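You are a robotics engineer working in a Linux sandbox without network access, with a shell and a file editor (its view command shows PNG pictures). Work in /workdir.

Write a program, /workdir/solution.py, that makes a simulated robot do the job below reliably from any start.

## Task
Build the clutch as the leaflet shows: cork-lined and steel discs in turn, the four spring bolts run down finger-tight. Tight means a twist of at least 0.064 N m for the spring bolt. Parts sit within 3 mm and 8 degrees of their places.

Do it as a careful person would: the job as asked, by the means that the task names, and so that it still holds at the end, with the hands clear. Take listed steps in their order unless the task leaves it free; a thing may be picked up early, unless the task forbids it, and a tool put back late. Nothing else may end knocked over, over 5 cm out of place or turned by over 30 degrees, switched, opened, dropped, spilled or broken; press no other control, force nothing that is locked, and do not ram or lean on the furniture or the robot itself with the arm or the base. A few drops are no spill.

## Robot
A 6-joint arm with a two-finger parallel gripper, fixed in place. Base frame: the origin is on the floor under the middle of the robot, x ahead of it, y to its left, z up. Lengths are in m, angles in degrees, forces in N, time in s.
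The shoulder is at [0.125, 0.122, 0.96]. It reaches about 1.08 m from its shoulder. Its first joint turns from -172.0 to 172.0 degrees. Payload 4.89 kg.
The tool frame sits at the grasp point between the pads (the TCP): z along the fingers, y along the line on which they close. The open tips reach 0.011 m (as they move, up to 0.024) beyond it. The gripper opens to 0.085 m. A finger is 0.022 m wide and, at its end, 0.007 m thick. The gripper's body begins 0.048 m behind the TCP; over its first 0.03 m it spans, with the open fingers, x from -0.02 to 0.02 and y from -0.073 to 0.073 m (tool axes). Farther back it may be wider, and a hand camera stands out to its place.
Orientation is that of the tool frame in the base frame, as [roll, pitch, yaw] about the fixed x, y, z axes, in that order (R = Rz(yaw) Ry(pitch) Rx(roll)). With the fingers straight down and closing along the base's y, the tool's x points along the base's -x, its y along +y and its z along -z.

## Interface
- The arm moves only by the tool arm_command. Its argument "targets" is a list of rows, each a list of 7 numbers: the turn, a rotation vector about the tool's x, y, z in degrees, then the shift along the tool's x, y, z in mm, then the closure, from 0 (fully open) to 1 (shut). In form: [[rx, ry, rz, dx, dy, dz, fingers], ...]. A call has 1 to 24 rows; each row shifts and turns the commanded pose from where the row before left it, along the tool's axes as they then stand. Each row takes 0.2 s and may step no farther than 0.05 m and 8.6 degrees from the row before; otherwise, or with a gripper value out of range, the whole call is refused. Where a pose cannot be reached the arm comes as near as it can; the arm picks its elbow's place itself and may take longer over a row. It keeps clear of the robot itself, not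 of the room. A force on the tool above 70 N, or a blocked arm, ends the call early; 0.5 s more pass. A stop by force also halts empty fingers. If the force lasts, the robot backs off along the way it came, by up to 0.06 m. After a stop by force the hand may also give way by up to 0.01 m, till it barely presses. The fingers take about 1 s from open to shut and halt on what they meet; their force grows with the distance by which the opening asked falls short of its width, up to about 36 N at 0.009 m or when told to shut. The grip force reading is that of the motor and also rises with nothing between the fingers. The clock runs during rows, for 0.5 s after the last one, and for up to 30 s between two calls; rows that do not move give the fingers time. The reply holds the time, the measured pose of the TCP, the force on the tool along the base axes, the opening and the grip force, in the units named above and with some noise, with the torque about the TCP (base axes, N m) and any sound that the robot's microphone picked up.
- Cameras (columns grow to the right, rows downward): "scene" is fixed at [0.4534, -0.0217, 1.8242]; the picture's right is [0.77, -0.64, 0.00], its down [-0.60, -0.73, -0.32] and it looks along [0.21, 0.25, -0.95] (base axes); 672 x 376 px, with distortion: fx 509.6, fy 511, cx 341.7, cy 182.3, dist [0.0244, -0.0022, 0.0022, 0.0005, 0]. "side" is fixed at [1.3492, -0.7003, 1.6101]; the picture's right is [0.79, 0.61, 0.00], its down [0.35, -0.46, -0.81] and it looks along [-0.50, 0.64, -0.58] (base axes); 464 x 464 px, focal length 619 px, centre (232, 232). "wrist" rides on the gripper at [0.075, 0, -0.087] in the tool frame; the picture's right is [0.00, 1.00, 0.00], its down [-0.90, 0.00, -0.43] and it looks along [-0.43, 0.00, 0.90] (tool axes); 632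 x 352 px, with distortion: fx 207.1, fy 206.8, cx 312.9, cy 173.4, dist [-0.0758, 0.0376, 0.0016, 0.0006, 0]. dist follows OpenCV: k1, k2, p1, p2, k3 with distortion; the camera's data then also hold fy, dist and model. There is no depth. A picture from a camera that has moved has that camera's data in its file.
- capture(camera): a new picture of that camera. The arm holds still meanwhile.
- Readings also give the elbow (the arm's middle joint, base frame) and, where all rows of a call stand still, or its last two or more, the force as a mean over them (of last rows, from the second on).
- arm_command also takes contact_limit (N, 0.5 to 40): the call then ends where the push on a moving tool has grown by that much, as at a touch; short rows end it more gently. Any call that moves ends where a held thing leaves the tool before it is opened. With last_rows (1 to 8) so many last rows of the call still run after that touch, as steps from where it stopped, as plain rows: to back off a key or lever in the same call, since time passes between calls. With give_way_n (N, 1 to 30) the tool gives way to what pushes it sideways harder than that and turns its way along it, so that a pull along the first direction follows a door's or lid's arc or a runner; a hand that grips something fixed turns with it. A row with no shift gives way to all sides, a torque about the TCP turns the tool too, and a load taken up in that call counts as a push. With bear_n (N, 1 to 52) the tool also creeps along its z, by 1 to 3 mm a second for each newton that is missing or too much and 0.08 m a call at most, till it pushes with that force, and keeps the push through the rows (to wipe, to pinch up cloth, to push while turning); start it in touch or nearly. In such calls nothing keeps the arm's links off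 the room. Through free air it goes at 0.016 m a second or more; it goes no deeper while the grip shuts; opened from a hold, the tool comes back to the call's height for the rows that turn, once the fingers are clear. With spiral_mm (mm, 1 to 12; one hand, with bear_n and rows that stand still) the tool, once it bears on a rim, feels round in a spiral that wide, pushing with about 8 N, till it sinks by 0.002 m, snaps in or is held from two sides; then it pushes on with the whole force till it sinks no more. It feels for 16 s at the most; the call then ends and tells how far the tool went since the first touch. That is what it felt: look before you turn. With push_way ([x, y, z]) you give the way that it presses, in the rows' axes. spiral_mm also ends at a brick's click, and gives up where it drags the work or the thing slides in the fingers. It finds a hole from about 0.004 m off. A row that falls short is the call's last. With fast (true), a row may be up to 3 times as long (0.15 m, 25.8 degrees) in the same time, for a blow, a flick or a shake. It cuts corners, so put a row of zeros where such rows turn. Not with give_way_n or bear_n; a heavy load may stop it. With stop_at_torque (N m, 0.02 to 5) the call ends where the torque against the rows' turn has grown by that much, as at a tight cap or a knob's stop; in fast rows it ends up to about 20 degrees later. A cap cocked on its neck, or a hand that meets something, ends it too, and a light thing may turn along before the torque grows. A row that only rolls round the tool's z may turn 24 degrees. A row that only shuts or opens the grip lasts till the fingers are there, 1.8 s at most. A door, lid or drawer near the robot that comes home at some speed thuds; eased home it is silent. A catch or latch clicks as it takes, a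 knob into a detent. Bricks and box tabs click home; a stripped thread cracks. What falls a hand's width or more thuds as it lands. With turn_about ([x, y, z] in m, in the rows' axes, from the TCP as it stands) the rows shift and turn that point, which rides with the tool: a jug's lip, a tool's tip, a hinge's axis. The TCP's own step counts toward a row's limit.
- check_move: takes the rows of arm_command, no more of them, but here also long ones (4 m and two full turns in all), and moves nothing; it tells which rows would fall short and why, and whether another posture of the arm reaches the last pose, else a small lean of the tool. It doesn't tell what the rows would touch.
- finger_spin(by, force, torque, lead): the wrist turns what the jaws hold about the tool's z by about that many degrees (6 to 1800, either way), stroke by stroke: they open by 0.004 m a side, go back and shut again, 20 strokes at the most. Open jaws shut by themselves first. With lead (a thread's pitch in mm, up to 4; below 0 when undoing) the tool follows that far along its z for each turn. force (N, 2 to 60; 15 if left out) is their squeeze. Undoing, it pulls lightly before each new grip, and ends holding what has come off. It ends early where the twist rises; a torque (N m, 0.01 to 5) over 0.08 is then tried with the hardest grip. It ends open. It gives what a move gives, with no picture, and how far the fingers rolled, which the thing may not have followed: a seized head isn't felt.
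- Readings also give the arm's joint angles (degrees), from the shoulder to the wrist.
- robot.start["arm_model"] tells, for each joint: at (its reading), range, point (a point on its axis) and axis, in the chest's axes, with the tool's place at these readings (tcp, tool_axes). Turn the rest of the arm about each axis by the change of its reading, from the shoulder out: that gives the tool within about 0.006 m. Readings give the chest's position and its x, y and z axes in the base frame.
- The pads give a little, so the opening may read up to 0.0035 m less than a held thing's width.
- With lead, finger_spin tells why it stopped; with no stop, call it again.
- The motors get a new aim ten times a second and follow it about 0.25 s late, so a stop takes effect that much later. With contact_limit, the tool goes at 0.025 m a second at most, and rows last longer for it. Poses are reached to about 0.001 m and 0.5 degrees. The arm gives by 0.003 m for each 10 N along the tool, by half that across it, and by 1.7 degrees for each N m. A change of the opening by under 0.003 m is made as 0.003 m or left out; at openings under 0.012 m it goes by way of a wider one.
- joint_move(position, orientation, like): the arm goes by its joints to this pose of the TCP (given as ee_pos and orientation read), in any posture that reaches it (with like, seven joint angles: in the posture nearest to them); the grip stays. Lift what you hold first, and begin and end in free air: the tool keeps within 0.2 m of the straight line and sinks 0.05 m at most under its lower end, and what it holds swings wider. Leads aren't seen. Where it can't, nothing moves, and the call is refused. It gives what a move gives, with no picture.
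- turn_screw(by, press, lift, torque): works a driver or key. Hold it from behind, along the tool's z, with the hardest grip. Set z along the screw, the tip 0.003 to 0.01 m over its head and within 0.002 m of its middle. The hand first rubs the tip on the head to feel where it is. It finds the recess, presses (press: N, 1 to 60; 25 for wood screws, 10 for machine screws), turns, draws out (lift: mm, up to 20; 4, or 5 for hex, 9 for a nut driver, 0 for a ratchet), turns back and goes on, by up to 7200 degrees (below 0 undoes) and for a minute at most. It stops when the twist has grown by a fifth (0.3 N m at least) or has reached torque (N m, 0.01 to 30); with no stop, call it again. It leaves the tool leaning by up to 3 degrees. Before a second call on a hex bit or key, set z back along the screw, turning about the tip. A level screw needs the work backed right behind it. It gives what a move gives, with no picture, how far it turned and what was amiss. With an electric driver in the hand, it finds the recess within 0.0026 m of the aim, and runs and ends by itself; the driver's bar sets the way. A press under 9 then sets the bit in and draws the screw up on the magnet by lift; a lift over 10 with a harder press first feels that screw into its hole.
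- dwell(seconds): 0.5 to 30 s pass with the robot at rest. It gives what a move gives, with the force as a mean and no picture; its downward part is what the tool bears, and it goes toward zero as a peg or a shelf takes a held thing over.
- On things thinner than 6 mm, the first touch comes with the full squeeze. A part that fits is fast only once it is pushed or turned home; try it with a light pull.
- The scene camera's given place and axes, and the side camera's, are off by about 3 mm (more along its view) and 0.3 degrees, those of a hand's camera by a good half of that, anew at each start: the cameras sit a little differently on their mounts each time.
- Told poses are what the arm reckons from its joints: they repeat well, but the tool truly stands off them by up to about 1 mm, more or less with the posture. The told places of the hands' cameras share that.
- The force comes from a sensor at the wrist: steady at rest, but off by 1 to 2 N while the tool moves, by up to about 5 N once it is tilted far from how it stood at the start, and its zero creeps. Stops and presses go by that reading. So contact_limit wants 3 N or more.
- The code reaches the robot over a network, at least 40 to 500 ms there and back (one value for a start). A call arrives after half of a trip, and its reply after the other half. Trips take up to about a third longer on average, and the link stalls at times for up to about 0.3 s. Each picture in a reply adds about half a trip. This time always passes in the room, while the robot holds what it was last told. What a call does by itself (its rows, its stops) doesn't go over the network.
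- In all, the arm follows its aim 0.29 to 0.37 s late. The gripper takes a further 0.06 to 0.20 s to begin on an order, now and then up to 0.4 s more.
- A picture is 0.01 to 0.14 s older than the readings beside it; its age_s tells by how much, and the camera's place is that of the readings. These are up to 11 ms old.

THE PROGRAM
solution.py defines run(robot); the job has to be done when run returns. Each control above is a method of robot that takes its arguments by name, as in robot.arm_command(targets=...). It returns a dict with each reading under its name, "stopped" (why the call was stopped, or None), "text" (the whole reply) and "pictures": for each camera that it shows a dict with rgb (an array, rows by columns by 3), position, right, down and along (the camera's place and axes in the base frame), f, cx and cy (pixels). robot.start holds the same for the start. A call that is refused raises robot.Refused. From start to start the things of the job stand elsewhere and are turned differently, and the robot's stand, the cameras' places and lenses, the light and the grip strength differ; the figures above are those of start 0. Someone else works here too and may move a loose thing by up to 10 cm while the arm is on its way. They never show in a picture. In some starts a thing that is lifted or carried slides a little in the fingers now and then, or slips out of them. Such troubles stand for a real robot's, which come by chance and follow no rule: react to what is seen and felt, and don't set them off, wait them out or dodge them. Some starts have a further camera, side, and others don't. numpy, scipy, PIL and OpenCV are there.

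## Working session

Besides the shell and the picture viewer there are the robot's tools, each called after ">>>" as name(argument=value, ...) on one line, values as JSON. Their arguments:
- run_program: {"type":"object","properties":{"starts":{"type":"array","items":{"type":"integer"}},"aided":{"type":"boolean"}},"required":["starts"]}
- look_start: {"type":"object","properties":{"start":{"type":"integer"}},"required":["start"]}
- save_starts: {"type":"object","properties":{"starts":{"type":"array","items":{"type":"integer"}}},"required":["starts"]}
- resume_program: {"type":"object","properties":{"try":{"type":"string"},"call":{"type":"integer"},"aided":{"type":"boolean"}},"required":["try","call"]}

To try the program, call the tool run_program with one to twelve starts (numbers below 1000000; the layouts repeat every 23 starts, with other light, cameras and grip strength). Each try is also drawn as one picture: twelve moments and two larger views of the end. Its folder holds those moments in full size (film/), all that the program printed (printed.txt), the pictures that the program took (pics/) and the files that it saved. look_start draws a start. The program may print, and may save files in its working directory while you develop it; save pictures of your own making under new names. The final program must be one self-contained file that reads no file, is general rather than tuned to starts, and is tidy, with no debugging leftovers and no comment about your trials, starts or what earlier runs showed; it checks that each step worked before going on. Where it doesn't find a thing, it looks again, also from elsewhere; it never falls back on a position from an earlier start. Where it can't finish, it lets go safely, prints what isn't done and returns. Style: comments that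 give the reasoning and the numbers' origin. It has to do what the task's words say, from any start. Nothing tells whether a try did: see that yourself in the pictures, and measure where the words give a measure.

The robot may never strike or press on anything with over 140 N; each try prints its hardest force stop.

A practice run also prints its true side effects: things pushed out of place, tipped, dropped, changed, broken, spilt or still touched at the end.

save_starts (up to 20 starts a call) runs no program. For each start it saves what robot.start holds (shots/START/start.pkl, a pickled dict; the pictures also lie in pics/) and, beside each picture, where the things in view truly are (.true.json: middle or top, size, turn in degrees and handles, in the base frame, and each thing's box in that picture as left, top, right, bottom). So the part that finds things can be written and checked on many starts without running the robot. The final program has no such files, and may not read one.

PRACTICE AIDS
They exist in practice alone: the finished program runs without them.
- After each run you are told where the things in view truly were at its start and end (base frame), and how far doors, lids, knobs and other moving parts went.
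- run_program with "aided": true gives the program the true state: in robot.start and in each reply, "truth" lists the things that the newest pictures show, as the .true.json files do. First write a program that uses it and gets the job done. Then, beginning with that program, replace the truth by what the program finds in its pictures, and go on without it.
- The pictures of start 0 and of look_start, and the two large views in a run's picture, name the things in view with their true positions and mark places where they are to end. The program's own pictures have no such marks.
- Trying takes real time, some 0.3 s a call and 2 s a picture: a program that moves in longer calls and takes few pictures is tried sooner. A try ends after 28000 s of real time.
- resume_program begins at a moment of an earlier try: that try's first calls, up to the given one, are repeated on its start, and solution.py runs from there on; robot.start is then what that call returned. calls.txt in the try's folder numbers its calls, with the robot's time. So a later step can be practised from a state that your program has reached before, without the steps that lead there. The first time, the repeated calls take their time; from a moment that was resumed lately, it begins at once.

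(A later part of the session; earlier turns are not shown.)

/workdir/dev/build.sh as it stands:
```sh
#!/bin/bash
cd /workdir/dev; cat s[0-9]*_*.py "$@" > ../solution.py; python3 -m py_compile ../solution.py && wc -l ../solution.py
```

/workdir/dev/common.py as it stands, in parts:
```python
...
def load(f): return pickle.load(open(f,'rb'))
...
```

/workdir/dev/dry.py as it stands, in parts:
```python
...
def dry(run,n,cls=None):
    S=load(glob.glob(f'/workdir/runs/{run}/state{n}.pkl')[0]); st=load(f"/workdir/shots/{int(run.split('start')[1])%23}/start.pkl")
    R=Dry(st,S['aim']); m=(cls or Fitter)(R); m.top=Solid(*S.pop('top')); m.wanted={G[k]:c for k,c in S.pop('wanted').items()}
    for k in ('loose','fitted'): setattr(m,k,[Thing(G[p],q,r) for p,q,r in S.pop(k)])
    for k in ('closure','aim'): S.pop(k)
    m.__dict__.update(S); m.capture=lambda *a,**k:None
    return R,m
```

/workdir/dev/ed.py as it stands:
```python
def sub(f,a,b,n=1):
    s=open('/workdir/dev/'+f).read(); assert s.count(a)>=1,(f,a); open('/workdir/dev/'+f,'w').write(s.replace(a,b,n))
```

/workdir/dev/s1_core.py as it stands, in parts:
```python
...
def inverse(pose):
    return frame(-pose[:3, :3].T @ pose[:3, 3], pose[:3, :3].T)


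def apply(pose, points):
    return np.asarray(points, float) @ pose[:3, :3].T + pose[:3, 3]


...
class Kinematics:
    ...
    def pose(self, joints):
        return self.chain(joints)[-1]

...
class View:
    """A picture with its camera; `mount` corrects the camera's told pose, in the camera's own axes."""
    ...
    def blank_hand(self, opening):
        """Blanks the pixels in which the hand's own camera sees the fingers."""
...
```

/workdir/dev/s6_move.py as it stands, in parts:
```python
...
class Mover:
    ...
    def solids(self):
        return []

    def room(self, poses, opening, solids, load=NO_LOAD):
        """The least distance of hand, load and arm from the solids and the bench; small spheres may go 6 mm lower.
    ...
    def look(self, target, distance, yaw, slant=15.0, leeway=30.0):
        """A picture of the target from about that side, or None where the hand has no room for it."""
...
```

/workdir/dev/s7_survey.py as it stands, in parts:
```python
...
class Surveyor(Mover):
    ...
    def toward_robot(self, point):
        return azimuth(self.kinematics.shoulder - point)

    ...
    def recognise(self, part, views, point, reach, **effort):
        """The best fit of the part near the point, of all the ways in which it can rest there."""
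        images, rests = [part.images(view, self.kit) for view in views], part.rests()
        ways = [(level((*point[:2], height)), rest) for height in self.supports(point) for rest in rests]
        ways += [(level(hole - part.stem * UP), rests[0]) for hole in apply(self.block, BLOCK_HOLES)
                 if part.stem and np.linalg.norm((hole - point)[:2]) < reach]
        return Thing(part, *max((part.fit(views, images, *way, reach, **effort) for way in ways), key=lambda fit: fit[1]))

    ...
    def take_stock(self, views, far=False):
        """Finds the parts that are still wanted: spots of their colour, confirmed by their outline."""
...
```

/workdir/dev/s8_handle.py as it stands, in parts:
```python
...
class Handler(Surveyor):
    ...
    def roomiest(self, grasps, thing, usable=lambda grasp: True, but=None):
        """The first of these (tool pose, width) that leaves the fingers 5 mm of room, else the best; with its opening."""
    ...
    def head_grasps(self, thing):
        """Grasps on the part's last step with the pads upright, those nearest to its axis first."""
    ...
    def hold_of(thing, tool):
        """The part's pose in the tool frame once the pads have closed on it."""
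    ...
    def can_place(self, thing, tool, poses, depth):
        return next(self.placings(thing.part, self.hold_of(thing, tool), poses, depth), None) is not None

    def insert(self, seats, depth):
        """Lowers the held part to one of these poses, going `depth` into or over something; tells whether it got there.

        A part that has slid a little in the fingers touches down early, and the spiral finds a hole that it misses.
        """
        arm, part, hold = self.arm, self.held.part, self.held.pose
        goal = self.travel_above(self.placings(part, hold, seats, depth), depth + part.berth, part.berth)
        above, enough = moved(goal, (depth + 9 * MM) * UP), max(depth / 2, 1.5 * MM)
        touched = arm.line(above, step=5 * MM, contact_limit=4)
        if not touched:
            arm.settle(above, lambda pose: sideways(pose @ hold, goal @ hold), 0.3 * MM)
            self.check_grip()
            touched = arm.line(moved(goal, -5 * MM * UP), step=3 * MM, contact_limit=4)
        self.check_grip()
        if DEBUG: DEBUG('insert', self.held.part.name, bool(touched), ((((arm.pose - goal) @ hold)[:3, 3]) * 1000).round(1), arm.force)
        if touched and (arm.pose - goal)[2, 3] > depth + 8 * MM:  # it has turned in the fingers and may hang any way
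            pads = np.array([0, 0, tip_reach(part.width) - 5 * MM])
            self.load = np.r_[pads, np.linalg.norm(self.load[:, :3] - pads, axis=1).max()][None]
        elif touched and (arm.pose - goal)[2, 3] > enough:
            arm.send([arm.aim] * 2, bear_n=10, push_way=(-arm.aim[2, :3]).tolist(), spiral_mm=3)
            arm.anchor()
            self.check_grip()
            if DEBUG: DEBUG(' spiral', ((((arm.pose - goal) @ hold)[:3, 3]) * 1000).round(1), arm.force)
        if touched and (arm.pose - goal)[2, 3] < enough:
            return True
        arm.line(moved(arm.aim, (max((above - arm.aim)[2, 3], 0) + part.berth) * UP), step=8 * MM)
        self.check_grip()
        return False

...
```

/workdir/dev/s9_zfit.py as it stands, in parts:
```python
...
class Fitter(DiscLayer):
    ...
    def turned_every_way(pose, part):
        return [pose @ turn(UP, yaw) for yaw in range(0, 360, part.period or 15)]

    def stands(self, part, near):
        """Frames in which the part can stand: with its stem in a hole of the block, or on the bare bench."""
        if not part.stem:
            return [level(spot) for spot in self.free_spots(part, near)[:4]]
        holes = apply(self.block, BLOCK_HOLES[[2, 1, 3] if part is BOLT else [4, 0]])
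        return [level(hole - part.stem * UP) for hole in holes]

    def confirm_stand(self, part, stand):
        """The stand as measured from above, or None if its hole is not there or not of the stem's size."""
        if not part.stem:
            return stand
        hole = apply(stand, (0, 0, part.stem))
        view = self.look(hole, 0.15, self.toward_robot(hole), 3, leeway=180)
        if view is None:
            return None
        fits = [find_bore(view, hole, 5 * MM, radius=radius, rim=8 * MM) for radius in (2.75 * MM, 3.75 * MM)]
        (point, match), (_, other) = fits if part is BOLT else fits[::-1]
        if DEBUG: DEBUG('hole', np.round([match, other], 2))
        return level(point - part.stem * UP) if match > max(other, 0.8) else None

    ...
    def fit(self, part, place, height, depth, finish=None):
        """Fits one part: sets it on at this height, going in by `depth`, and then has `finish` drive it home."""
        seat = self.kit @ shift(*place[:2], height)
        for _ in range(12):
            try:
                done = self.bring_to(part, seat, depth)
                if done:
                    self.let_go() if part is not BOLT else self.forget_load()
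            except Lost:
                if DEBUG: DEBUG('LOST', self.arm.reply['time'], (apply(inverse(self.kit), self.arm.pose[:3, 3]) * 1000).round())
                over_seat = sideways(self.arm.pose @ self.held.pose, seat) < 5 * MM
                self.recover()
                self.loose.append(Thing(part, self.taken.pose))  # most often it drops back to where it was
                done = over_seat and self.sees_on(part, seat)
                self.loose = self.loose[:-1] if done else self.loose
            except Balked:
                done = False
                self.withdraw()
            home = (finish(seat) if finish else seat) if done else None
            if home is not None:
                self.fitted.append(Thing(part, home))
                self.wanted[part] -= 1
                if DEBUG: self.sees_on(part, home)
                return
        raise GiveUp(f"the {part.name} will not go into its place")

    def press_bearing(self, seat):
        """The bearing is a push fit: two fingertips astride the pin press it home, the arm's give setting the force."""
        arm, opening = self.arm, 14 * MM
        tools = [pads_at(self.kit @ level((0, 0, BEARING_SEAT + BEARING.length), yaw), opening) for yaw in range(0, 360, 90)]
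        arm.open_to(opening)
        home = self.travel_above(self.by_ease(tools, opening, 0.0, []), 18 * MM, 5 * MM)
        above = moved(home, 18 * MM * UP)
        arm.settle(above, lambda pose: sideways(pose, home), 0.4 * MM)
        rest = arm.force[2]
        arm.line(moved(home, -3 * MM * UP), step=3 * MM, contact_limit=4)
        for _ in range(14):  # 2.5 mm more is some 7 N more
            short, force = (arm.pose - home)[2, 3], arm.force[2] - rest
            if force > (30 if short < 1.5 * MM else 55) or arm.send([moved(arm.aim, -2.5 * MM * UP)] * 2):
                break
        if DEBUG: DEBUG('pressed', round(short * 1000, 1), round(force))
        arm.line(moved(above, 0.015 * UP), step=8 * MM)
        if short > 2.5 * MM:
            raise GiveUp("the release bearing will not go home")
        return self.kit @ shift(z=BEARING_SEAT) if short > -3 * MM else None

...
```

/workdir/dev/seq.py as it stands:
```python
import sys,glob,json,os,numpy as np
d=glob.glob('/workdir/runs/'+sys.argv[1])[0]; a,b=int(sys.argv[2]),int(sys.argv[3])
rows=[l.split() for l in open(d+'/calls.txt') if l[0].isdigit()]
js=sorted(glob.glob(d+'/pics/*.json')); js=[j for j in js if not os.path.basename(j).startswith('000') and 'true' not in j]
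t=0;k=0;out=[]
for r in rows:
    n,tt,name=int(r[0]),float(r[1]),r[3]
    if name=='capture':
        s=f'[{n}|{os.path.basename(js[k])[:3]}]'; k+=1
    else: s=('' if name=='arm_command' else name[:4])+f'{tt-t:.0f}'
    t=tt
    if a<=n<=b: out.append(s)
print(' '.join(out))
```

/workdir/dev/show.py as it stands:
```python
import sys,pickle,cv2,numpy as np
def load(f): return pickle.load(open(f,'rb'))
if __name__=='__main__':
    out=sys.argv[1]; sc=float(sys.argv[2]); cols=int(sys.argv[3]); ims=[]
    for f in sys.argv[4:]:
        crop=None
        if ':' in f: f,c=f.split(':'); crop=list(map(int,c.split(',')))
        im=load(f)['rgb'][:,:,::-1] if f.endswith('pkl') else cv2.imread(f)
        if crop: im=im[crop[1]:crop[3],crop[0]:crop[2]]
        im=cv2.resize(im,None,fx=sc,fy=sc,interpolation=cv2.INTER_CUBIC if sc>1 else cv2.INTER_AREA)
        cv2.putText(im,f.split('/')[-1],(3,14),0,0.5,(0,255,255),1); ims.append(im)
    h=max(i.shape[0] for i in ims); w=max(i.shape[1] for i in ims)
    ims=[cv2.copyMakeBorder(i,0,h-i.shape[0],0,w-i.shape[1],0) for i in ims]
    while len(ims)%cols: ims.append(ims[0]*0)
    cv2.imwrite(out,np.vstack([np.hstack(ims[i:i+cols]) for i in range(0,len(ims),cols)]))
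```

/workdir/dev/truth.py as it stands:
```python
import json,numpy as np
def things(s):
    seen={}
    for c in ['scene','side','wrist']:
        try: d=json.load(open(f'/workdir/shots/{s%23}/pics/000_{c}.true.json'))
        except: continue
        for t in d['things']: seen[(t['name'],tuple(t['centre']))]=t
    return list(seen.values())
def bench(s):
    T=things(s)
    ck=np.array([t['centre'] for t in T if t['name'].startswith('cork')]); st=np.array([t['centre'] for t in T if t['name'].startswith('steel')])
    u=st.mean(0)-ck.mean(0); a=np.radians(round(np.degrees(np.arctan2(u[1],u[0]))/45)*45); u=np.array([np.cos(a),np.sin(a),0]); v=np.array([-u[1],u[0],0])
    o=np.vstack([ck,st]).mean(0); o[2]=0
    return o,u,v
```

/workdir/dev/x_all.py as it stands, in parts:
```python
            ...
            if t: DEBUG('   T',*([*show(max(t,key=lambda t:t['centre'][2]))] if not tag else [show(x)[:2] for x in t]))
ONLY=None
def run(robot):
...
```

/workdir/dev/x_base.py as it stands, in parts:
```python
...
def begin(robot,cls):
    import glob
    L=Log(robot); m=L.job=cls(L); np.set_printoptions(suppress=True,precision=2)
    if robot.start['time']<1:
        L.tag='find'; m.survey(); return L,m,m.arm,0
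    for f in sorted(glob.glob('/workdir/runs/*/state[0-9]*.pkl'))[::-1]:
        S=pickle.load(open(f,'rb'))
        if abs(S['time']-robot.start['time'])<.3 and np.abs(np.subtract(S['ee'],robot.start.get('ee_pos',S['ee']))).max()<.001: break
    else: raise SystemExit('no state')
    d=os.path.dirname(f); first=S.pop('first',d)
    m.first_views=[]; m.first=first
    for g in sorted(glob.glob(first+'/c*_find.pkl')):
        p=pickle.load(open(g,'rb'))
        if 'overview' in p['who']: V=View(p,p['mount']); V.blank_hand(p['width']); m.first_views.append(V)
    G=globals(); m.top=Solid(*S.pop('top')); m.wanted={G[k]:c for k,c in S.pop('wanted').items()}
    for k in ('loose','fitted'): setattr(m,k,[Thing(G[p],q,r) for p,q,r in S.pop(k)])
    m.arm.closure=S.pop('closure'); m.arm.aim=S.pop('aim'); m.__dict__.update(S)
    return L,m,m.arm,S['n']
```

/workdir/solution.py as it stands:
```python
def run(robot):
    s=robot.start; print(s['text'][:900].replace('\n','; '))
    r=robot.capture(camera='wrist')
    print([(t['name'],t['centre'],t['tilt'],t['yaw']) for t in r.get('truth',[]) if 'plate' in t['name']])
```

```bash
cd /workdir/dev; python3 - <<'E'
from ed import sub
sub('s9_zfit.py',"""        for _ in range(14):  # 2.5 mm more is some 7 N more
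            short, force = (arm.pose - home)[2, 3], arm.force[2] - rest
            if force > (30 if short < 1.5 * MM else 55) or""","""        for _ in range(14):  # 2.5 mm more is some 7 N more; a push fit takes 45 N at most
            short, force = (arm.pose - home)[2, 3], arm.force[2] - rest
            if force > (30 if short < 1.5 * MM else 46) or""")
sub('s8_handle.py',"elif touched and (arm.pose - goal)[2, 3] > enough:","elif touched and depth and (arm.pose - goal)[2, 3] > enough:")
sub('x_base.py',"""    for f in sorted(glob.glob('/workdir/runs/*/state[0-9]*.pkl'))[::-1]:
        S=pickle.load(open(f,'rb'))
""","""    for f in [STATE] if STATE else sorted(glob.glob('/workdir/runs/*/state[0-9]*.pkl'))[::-1]:
        S=pickle.load(open(f,'rb'))
        if STATE: S['aim']=m.arm.aim; S['closure']=m.arm.closure; break
""")
sub('x_all.py',"ONLY=None","STATE='/workdir/runs/050_start76/state9.pkl'\nONLY=1")
sub('s9_zfit.py',"""            except Balked:
                done = False""","""            except Balked as trouble:
                if DEBUG: DEBUG('balked', trouble)
                done = False""")
E
sed -i 's/for _ in range(12):\n            try/X/' s9_zfit.py; ./build.sh x_base.py x_all.py; sed -i '0,/        for _ in range(12):/s//        for _ in range(2):/' ../solution.py; grep -n "for _ in range(2):" ../solution.py
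```

```text
2165 ../solution.py
1113:        for _ in range(2):
1959:        for _ in range(2):
```

>>> resume_program(try="049_start76", call=278, aided=true)

```text
start 76: the program ran to its end; ended at 755 s after 82 calls; force stops 0; side effects: none; picture: runs/055_start76/film.png
truly, at the start (base frame, m): cork-lined disc middle [0.463, 0.463, 0.819], turned 45.0 degrees; steel disc middle [0.569, 0.357, 0.818], turned 135.0 degrees; cork-lined disc middle [0.484, 0.442, 0.819], turned 45.0 degrees; steel disc middle [0.591, 0.336, 0.818], turned 135.0 degrees; cork-lined disc middle [0.506, 0.421, 0.819], turned 45.0 degrees; steel disc middle [0.612, 0.315, 0.818], turned 135.0 degrees; cork-lined disc middle [0.527, 0.4, 0.819], turned 45.0 degrees; steel disc middle [0.633, 0.294, 0.818], turned -45.0 degrees; cork-lined disc middle [0.548, 0.378, 0.819], turned 45.0 degrees; push piece middle [0.849, -0.031, 0.765], turned 53.0 degrees; release bearing middle [0.841, -0.104, 0.754], turned 158.0 degrees; pressure plate middle [0.902, 0.102, 0.76], turned -144.0 degrees; clutch spring middle [1.081, 0.053, 0.763], turned -100.0 degrees; clutch spring middle [0.696, 0.038, 0.763], turned -147.0 degrees; clutch spring middle [0.893, -0.046, 0.763], turned 39.0 degrees; clutch spring middle [1.011, -0.102, 0.763], turned 75.0 degrees
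truly, at the end (base frame, m):
```

```bash
cd /workdir/runs; cut -c1-220 055*/out.txt; ls 055*
```

```text
== 9 the push piece 0 620 1
inspect push piece [-0.19 -0.1  -0.21] [230.9 -77.3   9.8] 0.44
inspect push piece [-0.13 -0.2  -0.22] [231.6 -78.8  15.2] 1.0
pressure plate [(0.55, 175, 35, 10, 0), (0.08, 110, 8, 10, 0), (0.05, -482, -198, 15, 160), (0.03, -322, -201, 15, 160), (-0.02, -351, -89, 15, 160)]
release bearing [(0.44, 278, -154, 4, 0)]
spring [(0.55, 75, -156, 13, 0), (0.51, 296, -16, 13, 0), (0.49, 337, 127, 13, 0), (0.47, 398, -32, 13, 0), (0.47, 398, -32, 13, 0)]
spring bolt [(0.43, 182, -101, 10, 108), (0.42, 133, -105, 10, 108), (0.39, 415, -110, 10, 108), (0.36, 395, 36, 7, 68)]
push piece [(0.4, 130, -32, 10, 64), (0.18, 79, -82, 12, 114), (0.15, 87, 71, 10, 64), (0.13, 87, 9, 10, 64), (0.11, -17, -78, 10, 64)]
inspect push piece [0.35 0.52 0.28] [130.1 -32.3   9.8] 0.44
hole [0.82 0.96]
inspect push piece [0.35 0.52 0.3 ] [130.  -32.    9.8] 0.44
hole [0.83 0.96]
END GiveUp('the push piece will not go into its place') 
c001_s9.pkl
c002_s9.pkl
c003_s9.pkl
c004_s9.pkl
c005_s9.pkl
c006_s9.pkl
c007_s9.pkl
c008_s9.pkl
c009_s9.pkl
c010_s9.pkl
c011_s9.pkl
c012_s9.pkl
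c013_s9.pkl
c014_s9.pkl
c015_s9.pkl
c016_s9.pkl
c017_s9.pkl
c018_s9.pkl
c019_s9.pkl
c020_s9.pkl
c021_s9.pkl
c022_s9.pkl
c023_s9.pkl
c024_s9.pkl
c025_s9.pkl
c026_s9.pkl
c027_s9.pkl
c028_s9.pkl
c029_s9.pkl
c030_s9.pkl
c031_s9.pkl
c032_s9.pkl
c033_s9.pkl
c034_s9.pkl
c035_s9.pkl
c036_s9.pkl
c037_s9.pkl
c038_s9.pkl
c039_s9.pkl
c040_s9.pkl
c041_s9.pkl
calls.log
calls.txt
film
film.png
out.txt
pics
printed.txt
solution.py
state9.pkl
states.txt
```

```bash
cd /workdir/dev; cat dry.py | head -50; cat t_dry.py | head -40; grep -n "BLOCK_" s3_fixtures.py | head; grep -n "def find_block" -A32 s3_fixtures.py; grep -n "def find_bore" -A22 s*.py; python3 show.py /tmp/a.png 1 2 ../runs/055*/c020_s9.pkl ../runs/055*/c021_s9.pkl ../runs/055*/c022_s9.pkl ../runs/055*/c012_s9.pkl
```

```text
from common import *
import common
G=common.__dict__
class Dry:
    """kinematic stand-in: follows rows exactly, grips what it is told to"""
    Refused=RuntimeError
    def __init__(s,start,pose):
        s.start=dict(start); s.K=Kinematics(start); s.pose=pose; s.w=.0853; s.grip=0; s.t=0; s.n=0; s.trace=[]; s.start.update(s.reply())
    def reply(s):
        j=s.K.solve(s.pose,margin=-3)
        if j is None: print('UNREACHABLE'); j=s.j
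        s.j=j
        return dict(ee_pos=s.pose[:3,3],orientation=Rotation.from_matrix(s.pose[:3,:3]).as_euler('xyz',degrees=True),contact_force=[0,0,0],grip_width=s.w,stopped=None,time=s.t,**{'joint angles':np.insert(j,2,0)})
    def arm_command(s,targets,**k):
        for r in targets:
            assert np.linalg.norm(r[3:6])<50.01 and np.linalg.norm(r[:3])<8.61,r
            s.pose=s.pose@nudge(np.r_[np.array(r[3:6])*MM,np.radians(r[:3])]); s.w=max(.0853*(1-r[6]),s.grip); s.t+=.2; s.trace.append(s.pose)
        s.t+=.5; return s.reply()
def dry(run,n,cls=None):
    S=load(glob.glob(f'/workdir/runs/{run}/state{n}.pkl')[0]); st=load(f"/workdir/shots/{int(run.split('start')[1])%23}/start.pkl")
    R=Dry(st,S['aim']); m=(cls or Fitter)(R); m.top=Solid(*S.pop('top')); m.wanted={G[k]:c for k,c in S.pop('wanted').items()}
    for k in ('loose','fitted'): setattr(m,k,[Thing(G[p],q,r) for p,q,r in S.pop(k)])
    for k in ('closure','aim'): S.pop(k)
    m.__dict__.update(S); m.capture=lambda *a,**k:None
    return R,m
from dry import *
def test(run):
    R,m=dry(run,0); out=[]
    for i,kind in enumerate(PACK):
        slot=(min if kind is CORK else max)(s for s in m.racked if (s>0)==(kind is STEEL)); m.racked.remove(slot)
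        P=m.rack@shift(slot*RACK_PITCH,0,RACK_CENTRE)@turn(EY,-90)@turn(UP,kind.plain[0]); R.grip=kind.thickness
        g=m.take_disc(kind,P); t=R.t; k=len(R.trace); tl=round(tilt_of(R.pose@m.held.pose)); hold=m.held.pose; j0=m.arm.joints
        try: m.lay_in(kind,g)
        except GiveUp as e: out.append(str(e)[:12]); m.forget_load(); m.arm.line(moved(m.arm.aim,.1*UP)); continue
        tr=np.array([apply(inverse(m.kit),(p@hold)[:3,3]) for p in R.trace[k:-14]])*1000
        out.append((tl,round(m.arm.joints[4]),int(tr[:,2].max()),int(tr[:,1].min()),int(tr[:,1].max()))); R.grip=0
        m.arm.open_to(FULL_OPENING); m.look(apply(m.kit,(0,0,HUB_TOP)),.16,azimuth(-m.kit[:3,1]),0)
    print(run,out)
for r in sys.argv[1:]: test(r)
40:BLOCK_HALF, BLOCK_TOP = (113 * MM, 17 * MM), 22 * MM
41:BLOCK_HOLES = np.array([(45 * MM * k, 0, BLOCK_TOP) for k in range(-2, 3)])
72:    patch = Patch(kit @ shift(z=BLOCK_TOP), 0.55, 0.3, 1 * MM)
77:        cells = np.round(apply(turn(UP, yaw), BLOCK_HOLES)[:, :2] / patch.cell).astype(int)
81:            best = value, level(patch.point(row, column) - BLOCK_TOP * UP, azimuth(kit[:3, 0]) + yaw)
70:def find_block(views, kit):
71-    """The level frame under the wooden block, x along its row of five holes, and how well they match."""
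72-    patch = Patch(kit @ shift(z=BLOCK_TOP), 0.55, 0.3, 1 * MM)
73-    seen = [np.isfinite(view.sample(patch.points)[..., 0]) for view in views]
74-    response = known_mean(np.where(seen, [bore_response(view, patch, 3.5 * MM, 9 * MM) for view in views], np.nan))
75-    response, best = cv2.GaussianBlur(response, (0, 0), 1), (-1, kit)
76-    for yaw in np.r_[-4:5, 86:95]:
77-        cells = np.round(apply(turn(UP, yaw), BLOCK_HOLES)[:, :2] / patch.cell).astype(int)
78-        each = np.array([np.roll(response, (-y, -x), axis=(0, 1)) for x, y in cells])
79-        row, column, value = peak((each.mean(axis=0) + each.min(axis=0)) / 2)
80-        if value > best[0]:
81-            best = value, level(patch.point(row, column) - BLOCK_TOP * UP, azimuth(kit[:3, 0]) + yaw)
82-    return best[1], best[0]
s2_kit.py:113:def find_bore(view, guess, reach, **sizes):
s2_kit.py-114-    """The middle of the bore near `guess`, at the height of the guess, and how well it matches."""
s2_kit.py-115-    patch = Patch(frame(guess), reach + 7 * MM, reach + 7 * MM, 0.2 * MM)
s2_kit.py-116-    row, column, score = peak(np.where(np.hypot(patch.x, patch.y) < reach, bore_response(view, patch, **sizes), -1))
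s2_kit.py-117-    return patch.point(row, column), score
s2_kit.py-118-
s2_kit.py-119-
s2_kit.py-120-def match_posts(view, kit):
s2_kit.py-121-    """The kit's frame shifted and turned to where this close picture shows the four posts, and the match."""
s2_kit.py-122-    patch = Patch(kit @ shift(z=POST_TOP), 70 * MM, 70 * MM, 0.5 * MM)
s2_kit.py-123-    response, best = bore_response(view, patch), (-1, kit)
s2_kit.py-124-    for yaw in range(-15, 16):
s2_kit.py-125-        cells = np.round(apply(turn(UP, yaw), POSTS)[:, :2] / patch.cell).astype(int)
s2_kit.py-126-        each = np.array([np.roll(response, (-y, -x), axis=(0, 1)) for x, y in cells])
s2_kit.py-127-        score = (each.mean(axis=0) + each.min(axis=0)) / 2
s2_kit.py-128-        row, column, value = peak(np.where(np.hypot(patch.x, patch.y) < 35 * MM, score, -1))
s2_kit.py-129-        if value > best[0]:
s2_kit.py-130-            best = value, level(patch.point(row, column) - POST_TOP * UP, azimuth(kit[:3, 0]) + yaw)
s2_kit.py-131-    return best
s2_kit.py-132-
s2_kit.py-133-
s2_kit.py-134-def calibrate(views, kit):
s2_kit.py-135-    """Fits the hand camera's mount and the kit's frame together to the five bores as seen from all sides.
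```

View /tmp/a.png

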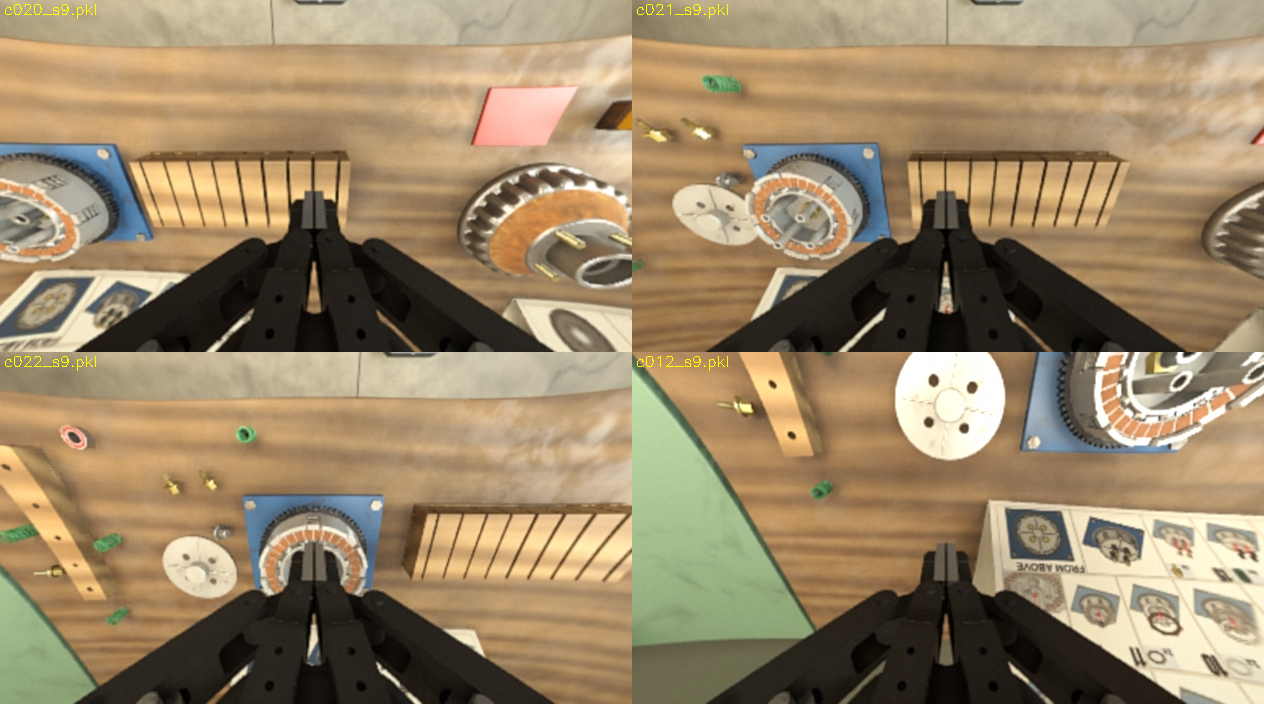

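```bash
cd /workdir/dev; cat common.py | head -20; cat > t_x.py <<'E'
from dry import *
np.set_printoptions(suppress=True,precision=2)
R,m=dry('050_start76',9)
fs=sorted(glob.glob('/workdir/runs/055*/c*.pkl')); P=[load(f) for f in fs]
for f,p in zip(fs,P): print(f[-11:-7],p['who'][:3],end='; ') if 'overview' not in p['who'] else 0
def V(p):
    v=View(p,p['mount']); v.blank_hand(p['width']); return v
m.take_stock([V(p) for p in P[6:16]])
t=[t for t in m.loose if t.part is PUSH_PIECE][0]
t.pose=m.recognise(PUSH_PIECE,[V(p) for p in P[16:19]],t.middle,14*MM,count=150,rounds=12).pose
pickle.dump([(x.part.name,x.pose) for x in m.loose],open('/tmp/loose76.pkl','wb'))
K=inverse(m.kit); print('\n',apply(K,t.middle)*1000,K[:3,:3]@t.pose[:3,2],'shoulder',apply(K,m.kinematics.shoulder))
gs=[g for g in m.head_grasps(t) if m.roomiest([g],t)]
for g in gs: print('lean',round(np.degrees(np.arccos(-g[0][:3,2]@t.pose[:3,2]))),K[:3,:3]@g[0][:3,2],K[:3,:3]@g[0][:3,0])
for stand in m.stands(PUSH_PIECE,t.middle):
    seats=m.turned_every_way(stand,PUSH_PIECE); print(apply(K,stand[:3,3])*1000,[m.can_place(t,g[0],seats,PUSH_PIECE.stem) for g in gs])
    hold=m.hold_of(t,gs[0][0]); print([round(m.room([s@inverse(hold)],21*MM,m.solids())*1000) for s in seats])
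E
python3 t_x.py
```

```text
import glob,pickle,json,sys,time,os
for f in sorted(glob.glob('/workdir/dev/s[0-9]*_*.py')): exec(compile(open(f).read(),f,'exec'))
from truth import things,bench
np.set_printoptions(precision=4,suppress=True,linewidth=160)
def load(f): return pickle.load(open(f,'rb'))
def pic(run,n,cam='wrist'):
    d=glob.glob(f'/workdir/runs/{run}*')[0] if not os.path.isdir(str(run)) else run
    p=json.load(open(f'{d}/pics/{n:03d}_{cam}.json')); p['rgb']=cv2.imread(f'{d}/pics/{n:03d}_{cam}.png')[:,:,::-1]; return p
def tile(ims,cols,out='/workdir/v/a.png'):
    ims=[np.clip(np.nan_to_num(i),0,255).astype(np.uint8) for i in ims]
    ims=[np.dstack([i]*3) if i.ndim==2 else i[:,:,::-1] for i in ims]
    h=max(i.shape[0] for i in ims); w=max(i.shape[1] for i in ims)
    ims=[cv2.copyMakeBorder(np.ascontiguousarray(i),0,h-i.shape[0]+2,0,w-i.shape[1]+2,0) for i in ims]
    while len(ims)%cols: ims.append(ims[0]*0)
    cv2.imwrite(out,np.vstack([np.hstack(ims[i:i+cols]) for i in range(0,len(ims),cols)]))
def label(im,t):
    im=np.ascontiguousarray(np.clip(np.nan_to_num(im),0,255).astype(np.uint8)); cv2.putText(im,str(t),(3,14),0,0.45,(255,255,0),1); return im
def view(f,blank=True):
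    p=load(f); V=View(p,p['mount'] if p['camera']=='wrist' else np.eye(4)); V.p=p; V.kit=p['kit']; V.name=f[-26:]
    if p['camera']=='wrist' and blank: V.blank_hand(p['width'])
c001 ['look', 'close_views', 'inspect']; c002 ['look', 'close_views', 'inspect']; c003 ['look', 'close_views', 'inspect']; c004 ['look', 'close_views', 'inspect']; c005 ['look', 'close_views', 'inspect']; c006 ['look', 'close_views', 'inspect']; c016 ['look', 'close_views', 'inspect']; c017 ['look', 'close_views', 'inspect']; c018 ['look', 'close_views', 'inspect']; c019 ['look', 'confirm_stand', 'stand_up']; c029 ['look', 'close_views', 'inspect']; c030 ['look', 'close_views', 'inspect']; c031 ['look', 'close_views', 'inspect']; c032 ['look', 'confirm_stand', 'stand_up']; 
 [129.36 -31.85   9.78] [-0.9  -0.03  0.44] shoulder [-0.35 -0.63  0.21]
lean 40 [ 0.4   0.01 -0.91] [0.91 0.03 0.4 ]
lean 40 [ 0.4   0.01 -0.91] [0.91 0.03 0.4 ]
lean 40 [ 0.4   0.01 -0.91] [0.91 0.03 0.4 ]
lean 45 [ 0.32  0.01 -0.95] [-0.95 -0.03 -0.32]
lean 45 [ 0.32  0.01 -0.95] [0.95 0.03 0.32]
lean 45 [ 0.32  0.01 -0.95] [-0.95 -0.03 -0.32]
lean 45 [ 0.32  0.01 -0.95] [0.95 0.03 0.32]
lean 45 [ 0.32  0.01 -0.95] [-0.95 -0.03 -0.32]
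lean 45 [ 0.32  0.01 -0.95] [0.95 0.03 0.32]
lean 50 [ 0.24  0.01 -0.97] [-0.97 -0.03 -0.24]
lean 50 [ 0.24  0.01 -0.97] [0.97 0.03 0.24]
lean 50 [ 0.24  0.01 -0.97] [-0.97 -0.03 -0.24]
lean 50 [ 0.24  0.01 -0.97] [0.97 0.03 0.24]
lean 50 [ 0.24  0.01 -0.97] [-0.97 -0.03 -0.24]
lean 50 [ 0.24  0.01 -0.97] [0.97 0.03 0.24]
[345.62  60.79   6.5 ] [True, True, True, True, True, True, True, True, True, True, True, True, True, True, True]
[6, 6, 6, 6, 6, -1000, -1000, -1000, -1000, -1000, -1000, -1000, -1000, -1000, -1000, -1000, -1000, -1000, -1000, -1000, 6, 6, 6, 6]
[ 345.62 -119.21    6.5 ] [True, True, True, True, True, True, True, True, True, True, True, True, True, True, True]
[6, 6, 6, 6, 6, 6, 6, -1000, -1000, -1000, -1000, -1000, -1000, -1000, -1000, -1000, -1000, 6, 6, 6, 6, 6, 6, 6]
```

```bash
cd /workdir/dev; python3 - <<'E'
from ed import sub
sub('s9_zfit.py',"""        view = self.look(hole, 0.15, self.toward_robot(hole), 3, leeway=180)
        if view is None:""","""        views = (self.look(hole, 0.15, self.toward_robot(hole), slant, leeway=180) for slant in (3, 15, 30))
        view = next(filter(None, views), None)  # at the end of its reach the arm can only look aslant
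        if view is None:""")
E
cat >> t_x.py <<'E'
hole=apply(m.block,BLOCK_HOLES[4]); m.capture=lambda *a,**k:1
for sl in (3,15,30): print(sl,m.look(hole,.15,m.toward_robot(hole),sl,leeway=180))
E
python3 t_x.py | tail -3;  ./build.sh x_base.py x_all.py; grep -n "self.look(" s*.py | cut -c1-190
```

```text
3 None
15 None
30 1
2166 ../solution.py
s7_survey.py:69:                above = self.look(guess[:3, 3], 0.45, self.toward_robot(guess[:3, 3]), leeway=90)
s7_survey.py:80:        views += [view for side in (-90, 90) if (view := self.look(apply(self.kit, (0, 0.1, 0)), 0.45, ahead + side, leeway=60))]
s7_survey.py:100:            view = self.look(apply(self.kit, (0, 0, POST_TOP)), distance, front + side, slant)
s7_survey.py:123:        views = [self.look(apply(self.kit, (u, v, 0)), 0.27, front, slant, leeway=120) for u, v, slant in places]
s8_handle.py:20:        views, ways = [self.look(point, 0.16, self.toward_robot(point), 5, leeway=180)], []
s8_handle.py:26:                views.append(self.look(point, 0.16, yaw, slant, leeway=0))
s9_discs.py:36:        views = [self.look(guess[:3, 3] + 15 * MM * UP, 0.19, outward + side, 42) for side in (-25, 25)]
s9_discs.py:68:                close = [self.look(pose[:3, 3], 0.19, yaw + side, 30, leeway=40) for side in (-70, 0, 70)]
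s9_discs.py:210:            views += filter(None, [self.look(middle, distance, front + side, slant, leeway=90)])
s9_zfit.py:33:        views = (self.look(hole, 0.15, self.toward_robot(hole), slant, leeway=180) for slant in (3, 15, 30))
s9_zfit.py:72:        views = [view for side in (-45, 45) if (view := self.look(middle, 0.16, front + side, 30, leeway=45))]
```

>>> resume_program(try="049_start76", call=278, aided=true)

```text
start 76: the program ran to its end; ended at 851 s after 111 calls; force stops 0; side effects: none; picture: runs/056_start76/film.png
truly, at the start (base frame, m): cork-lined disc middle [0.463, 0.463, 0.819], turned 45.0 degrees; steel disc middle [0.569, 0.357, 0.818], turned 135.0 degrees; cork-lined disc middle [0.484, 0.442, 0.819], turned 45.0 degrees; steel disc middle [0.591, 0.336, 0.818], turned 135.0 degrees; cork-lined disc middle [0.506, 0.421, 0.819], turned 45.0 degrees; steel disc middle [0.612, 0.315, 0.818], turned 135.0 degrees; cork-lined disc middle [0.527, 0.4, 0.819], turned 45.0 degrees; steel disc middle [0.633, 0.294, 0.818], turned -45.0 degrees; cork-lined disc middle [0.548, 0.378, 0.819], turned 45.0 degrees; push piece middle [0.849, -0.031, 0.765], turned 53.0 degrees; release bearing middle [0.841, -0.104, 0.754], turned 158.0 degrees; pressure plate middle [0.902, 0.102, 0.76], turned -144.0 degrees; clutch spring middle [1.081, 0.053, 0.763], turned -100.0 degrees; clutch spring middle [0.696, 0.038, 0.763], turned -147.0 degrees; clutch spring middle [0.893, -0.046, 0.763], turned 39.0 degrees; clutch spring middle [1.011, -0.102, 0.763], turned 75.0 degrees
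truly, at the end (base frame, m): steel disc middle [0.753, 0.201, 0.804], turned 106.0 degrees; cork-lined disc middle [0.753, 0.202, 0.791], turned 45.0 degrees; cork-lined disc middle [0.753, 0.201, 0.801], turned 45.0 degrees; cork-lined disc middle [0.753, 0.201, 0.806], turned 45.0 degrees; push piece middle [0.753, 0.202, 0.805], turned -59.0 degrees; release bearing middle [0.841, -0.104, 0.754], turned 158.0 degrees; pressure plate middle [0.902, 0.102, 0.76], turned -144.0 degrees; clutch spring middle [1.081, 0.053, 0.763], turned -100.0 degrees; clutch spring middle [0.696, 0.038, 0.763], turned -147.0 degrees; clutch spring middle [0.949, -0.019, 0.763], turned 39.0 degrees; clutch spring middle [1.011, -0.102, 0.763], turned 75.0 degrees; spring bolt middle [0.773, 0.033, 0.76], turned 71.0 degrees; spring bolt middle [1.059, -0.057, 0.76], turned -172.0 degrees; spring bolt middle [0.81, 0.002, 0.76], turned 55.0 degrees; spring bolt middle [0.967, -0.17, 0.76], turned -20.0 degrees; clutch leaflet middle [0.876, 0.439, 0.883], turned -49.0 degrees
```

```bash
cd /workdir/runs; tail -n +9 056*/out.txt | cut -c1-220
```

```text
inspect push piece [0.34 0.53 0.27] [130.1 -32.4   9.8] 0.44
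hole [0.93 0.88]
take push piece there 0.29 None width 12.0 0.0 err [-0.2  0.1 -0.6 -3.3  0.  -0.5]
inspect push piece [0.44 0.45 0.35] [126.3 -32.2  11.8] -0.41
take push piece there 0.34 None width 22.0 0.0215 err [ 0.5  0.3 -0.4  3.8 -1.7 -0.9]
inspect push piece [0.45 0.44 0.33] [-119.8 -119.9    9.8] 0.44
hole [0.94 0.87]
take push piece there 0.33 None width 12.0 0.0116 err [-0.1  0.2 -0.4  1.4  1.7  2.7]
insert push piece True [ 0.2 -0.6  0.4] [ 0.4 -0.8  1.5]
take push piece there 0.47 None width 12.0 0.0119 err [ 0.5  0.   0.  -1.7 -1.8  4.9]
insert push piece True [ 0.1 -0.  14.3] [ 0.9 -0.7 -0.6]
 spiral [-0.2 -0.1  0.1] [12.8 -1.3  5. ]
sees push piece 0.34 0.9
   T (array([ 0.2,  0.1, 54.9]), 0)
DONE 851 24
```

```bash
cd /workdir/dev; sed -i 's/^ONLY=.*/ONLY=None/; s/^STATE=.*/STATE=None/' x_all.py; ./build.sh x_base.py x_all.py
```

```text
2166 ../solution.py
```

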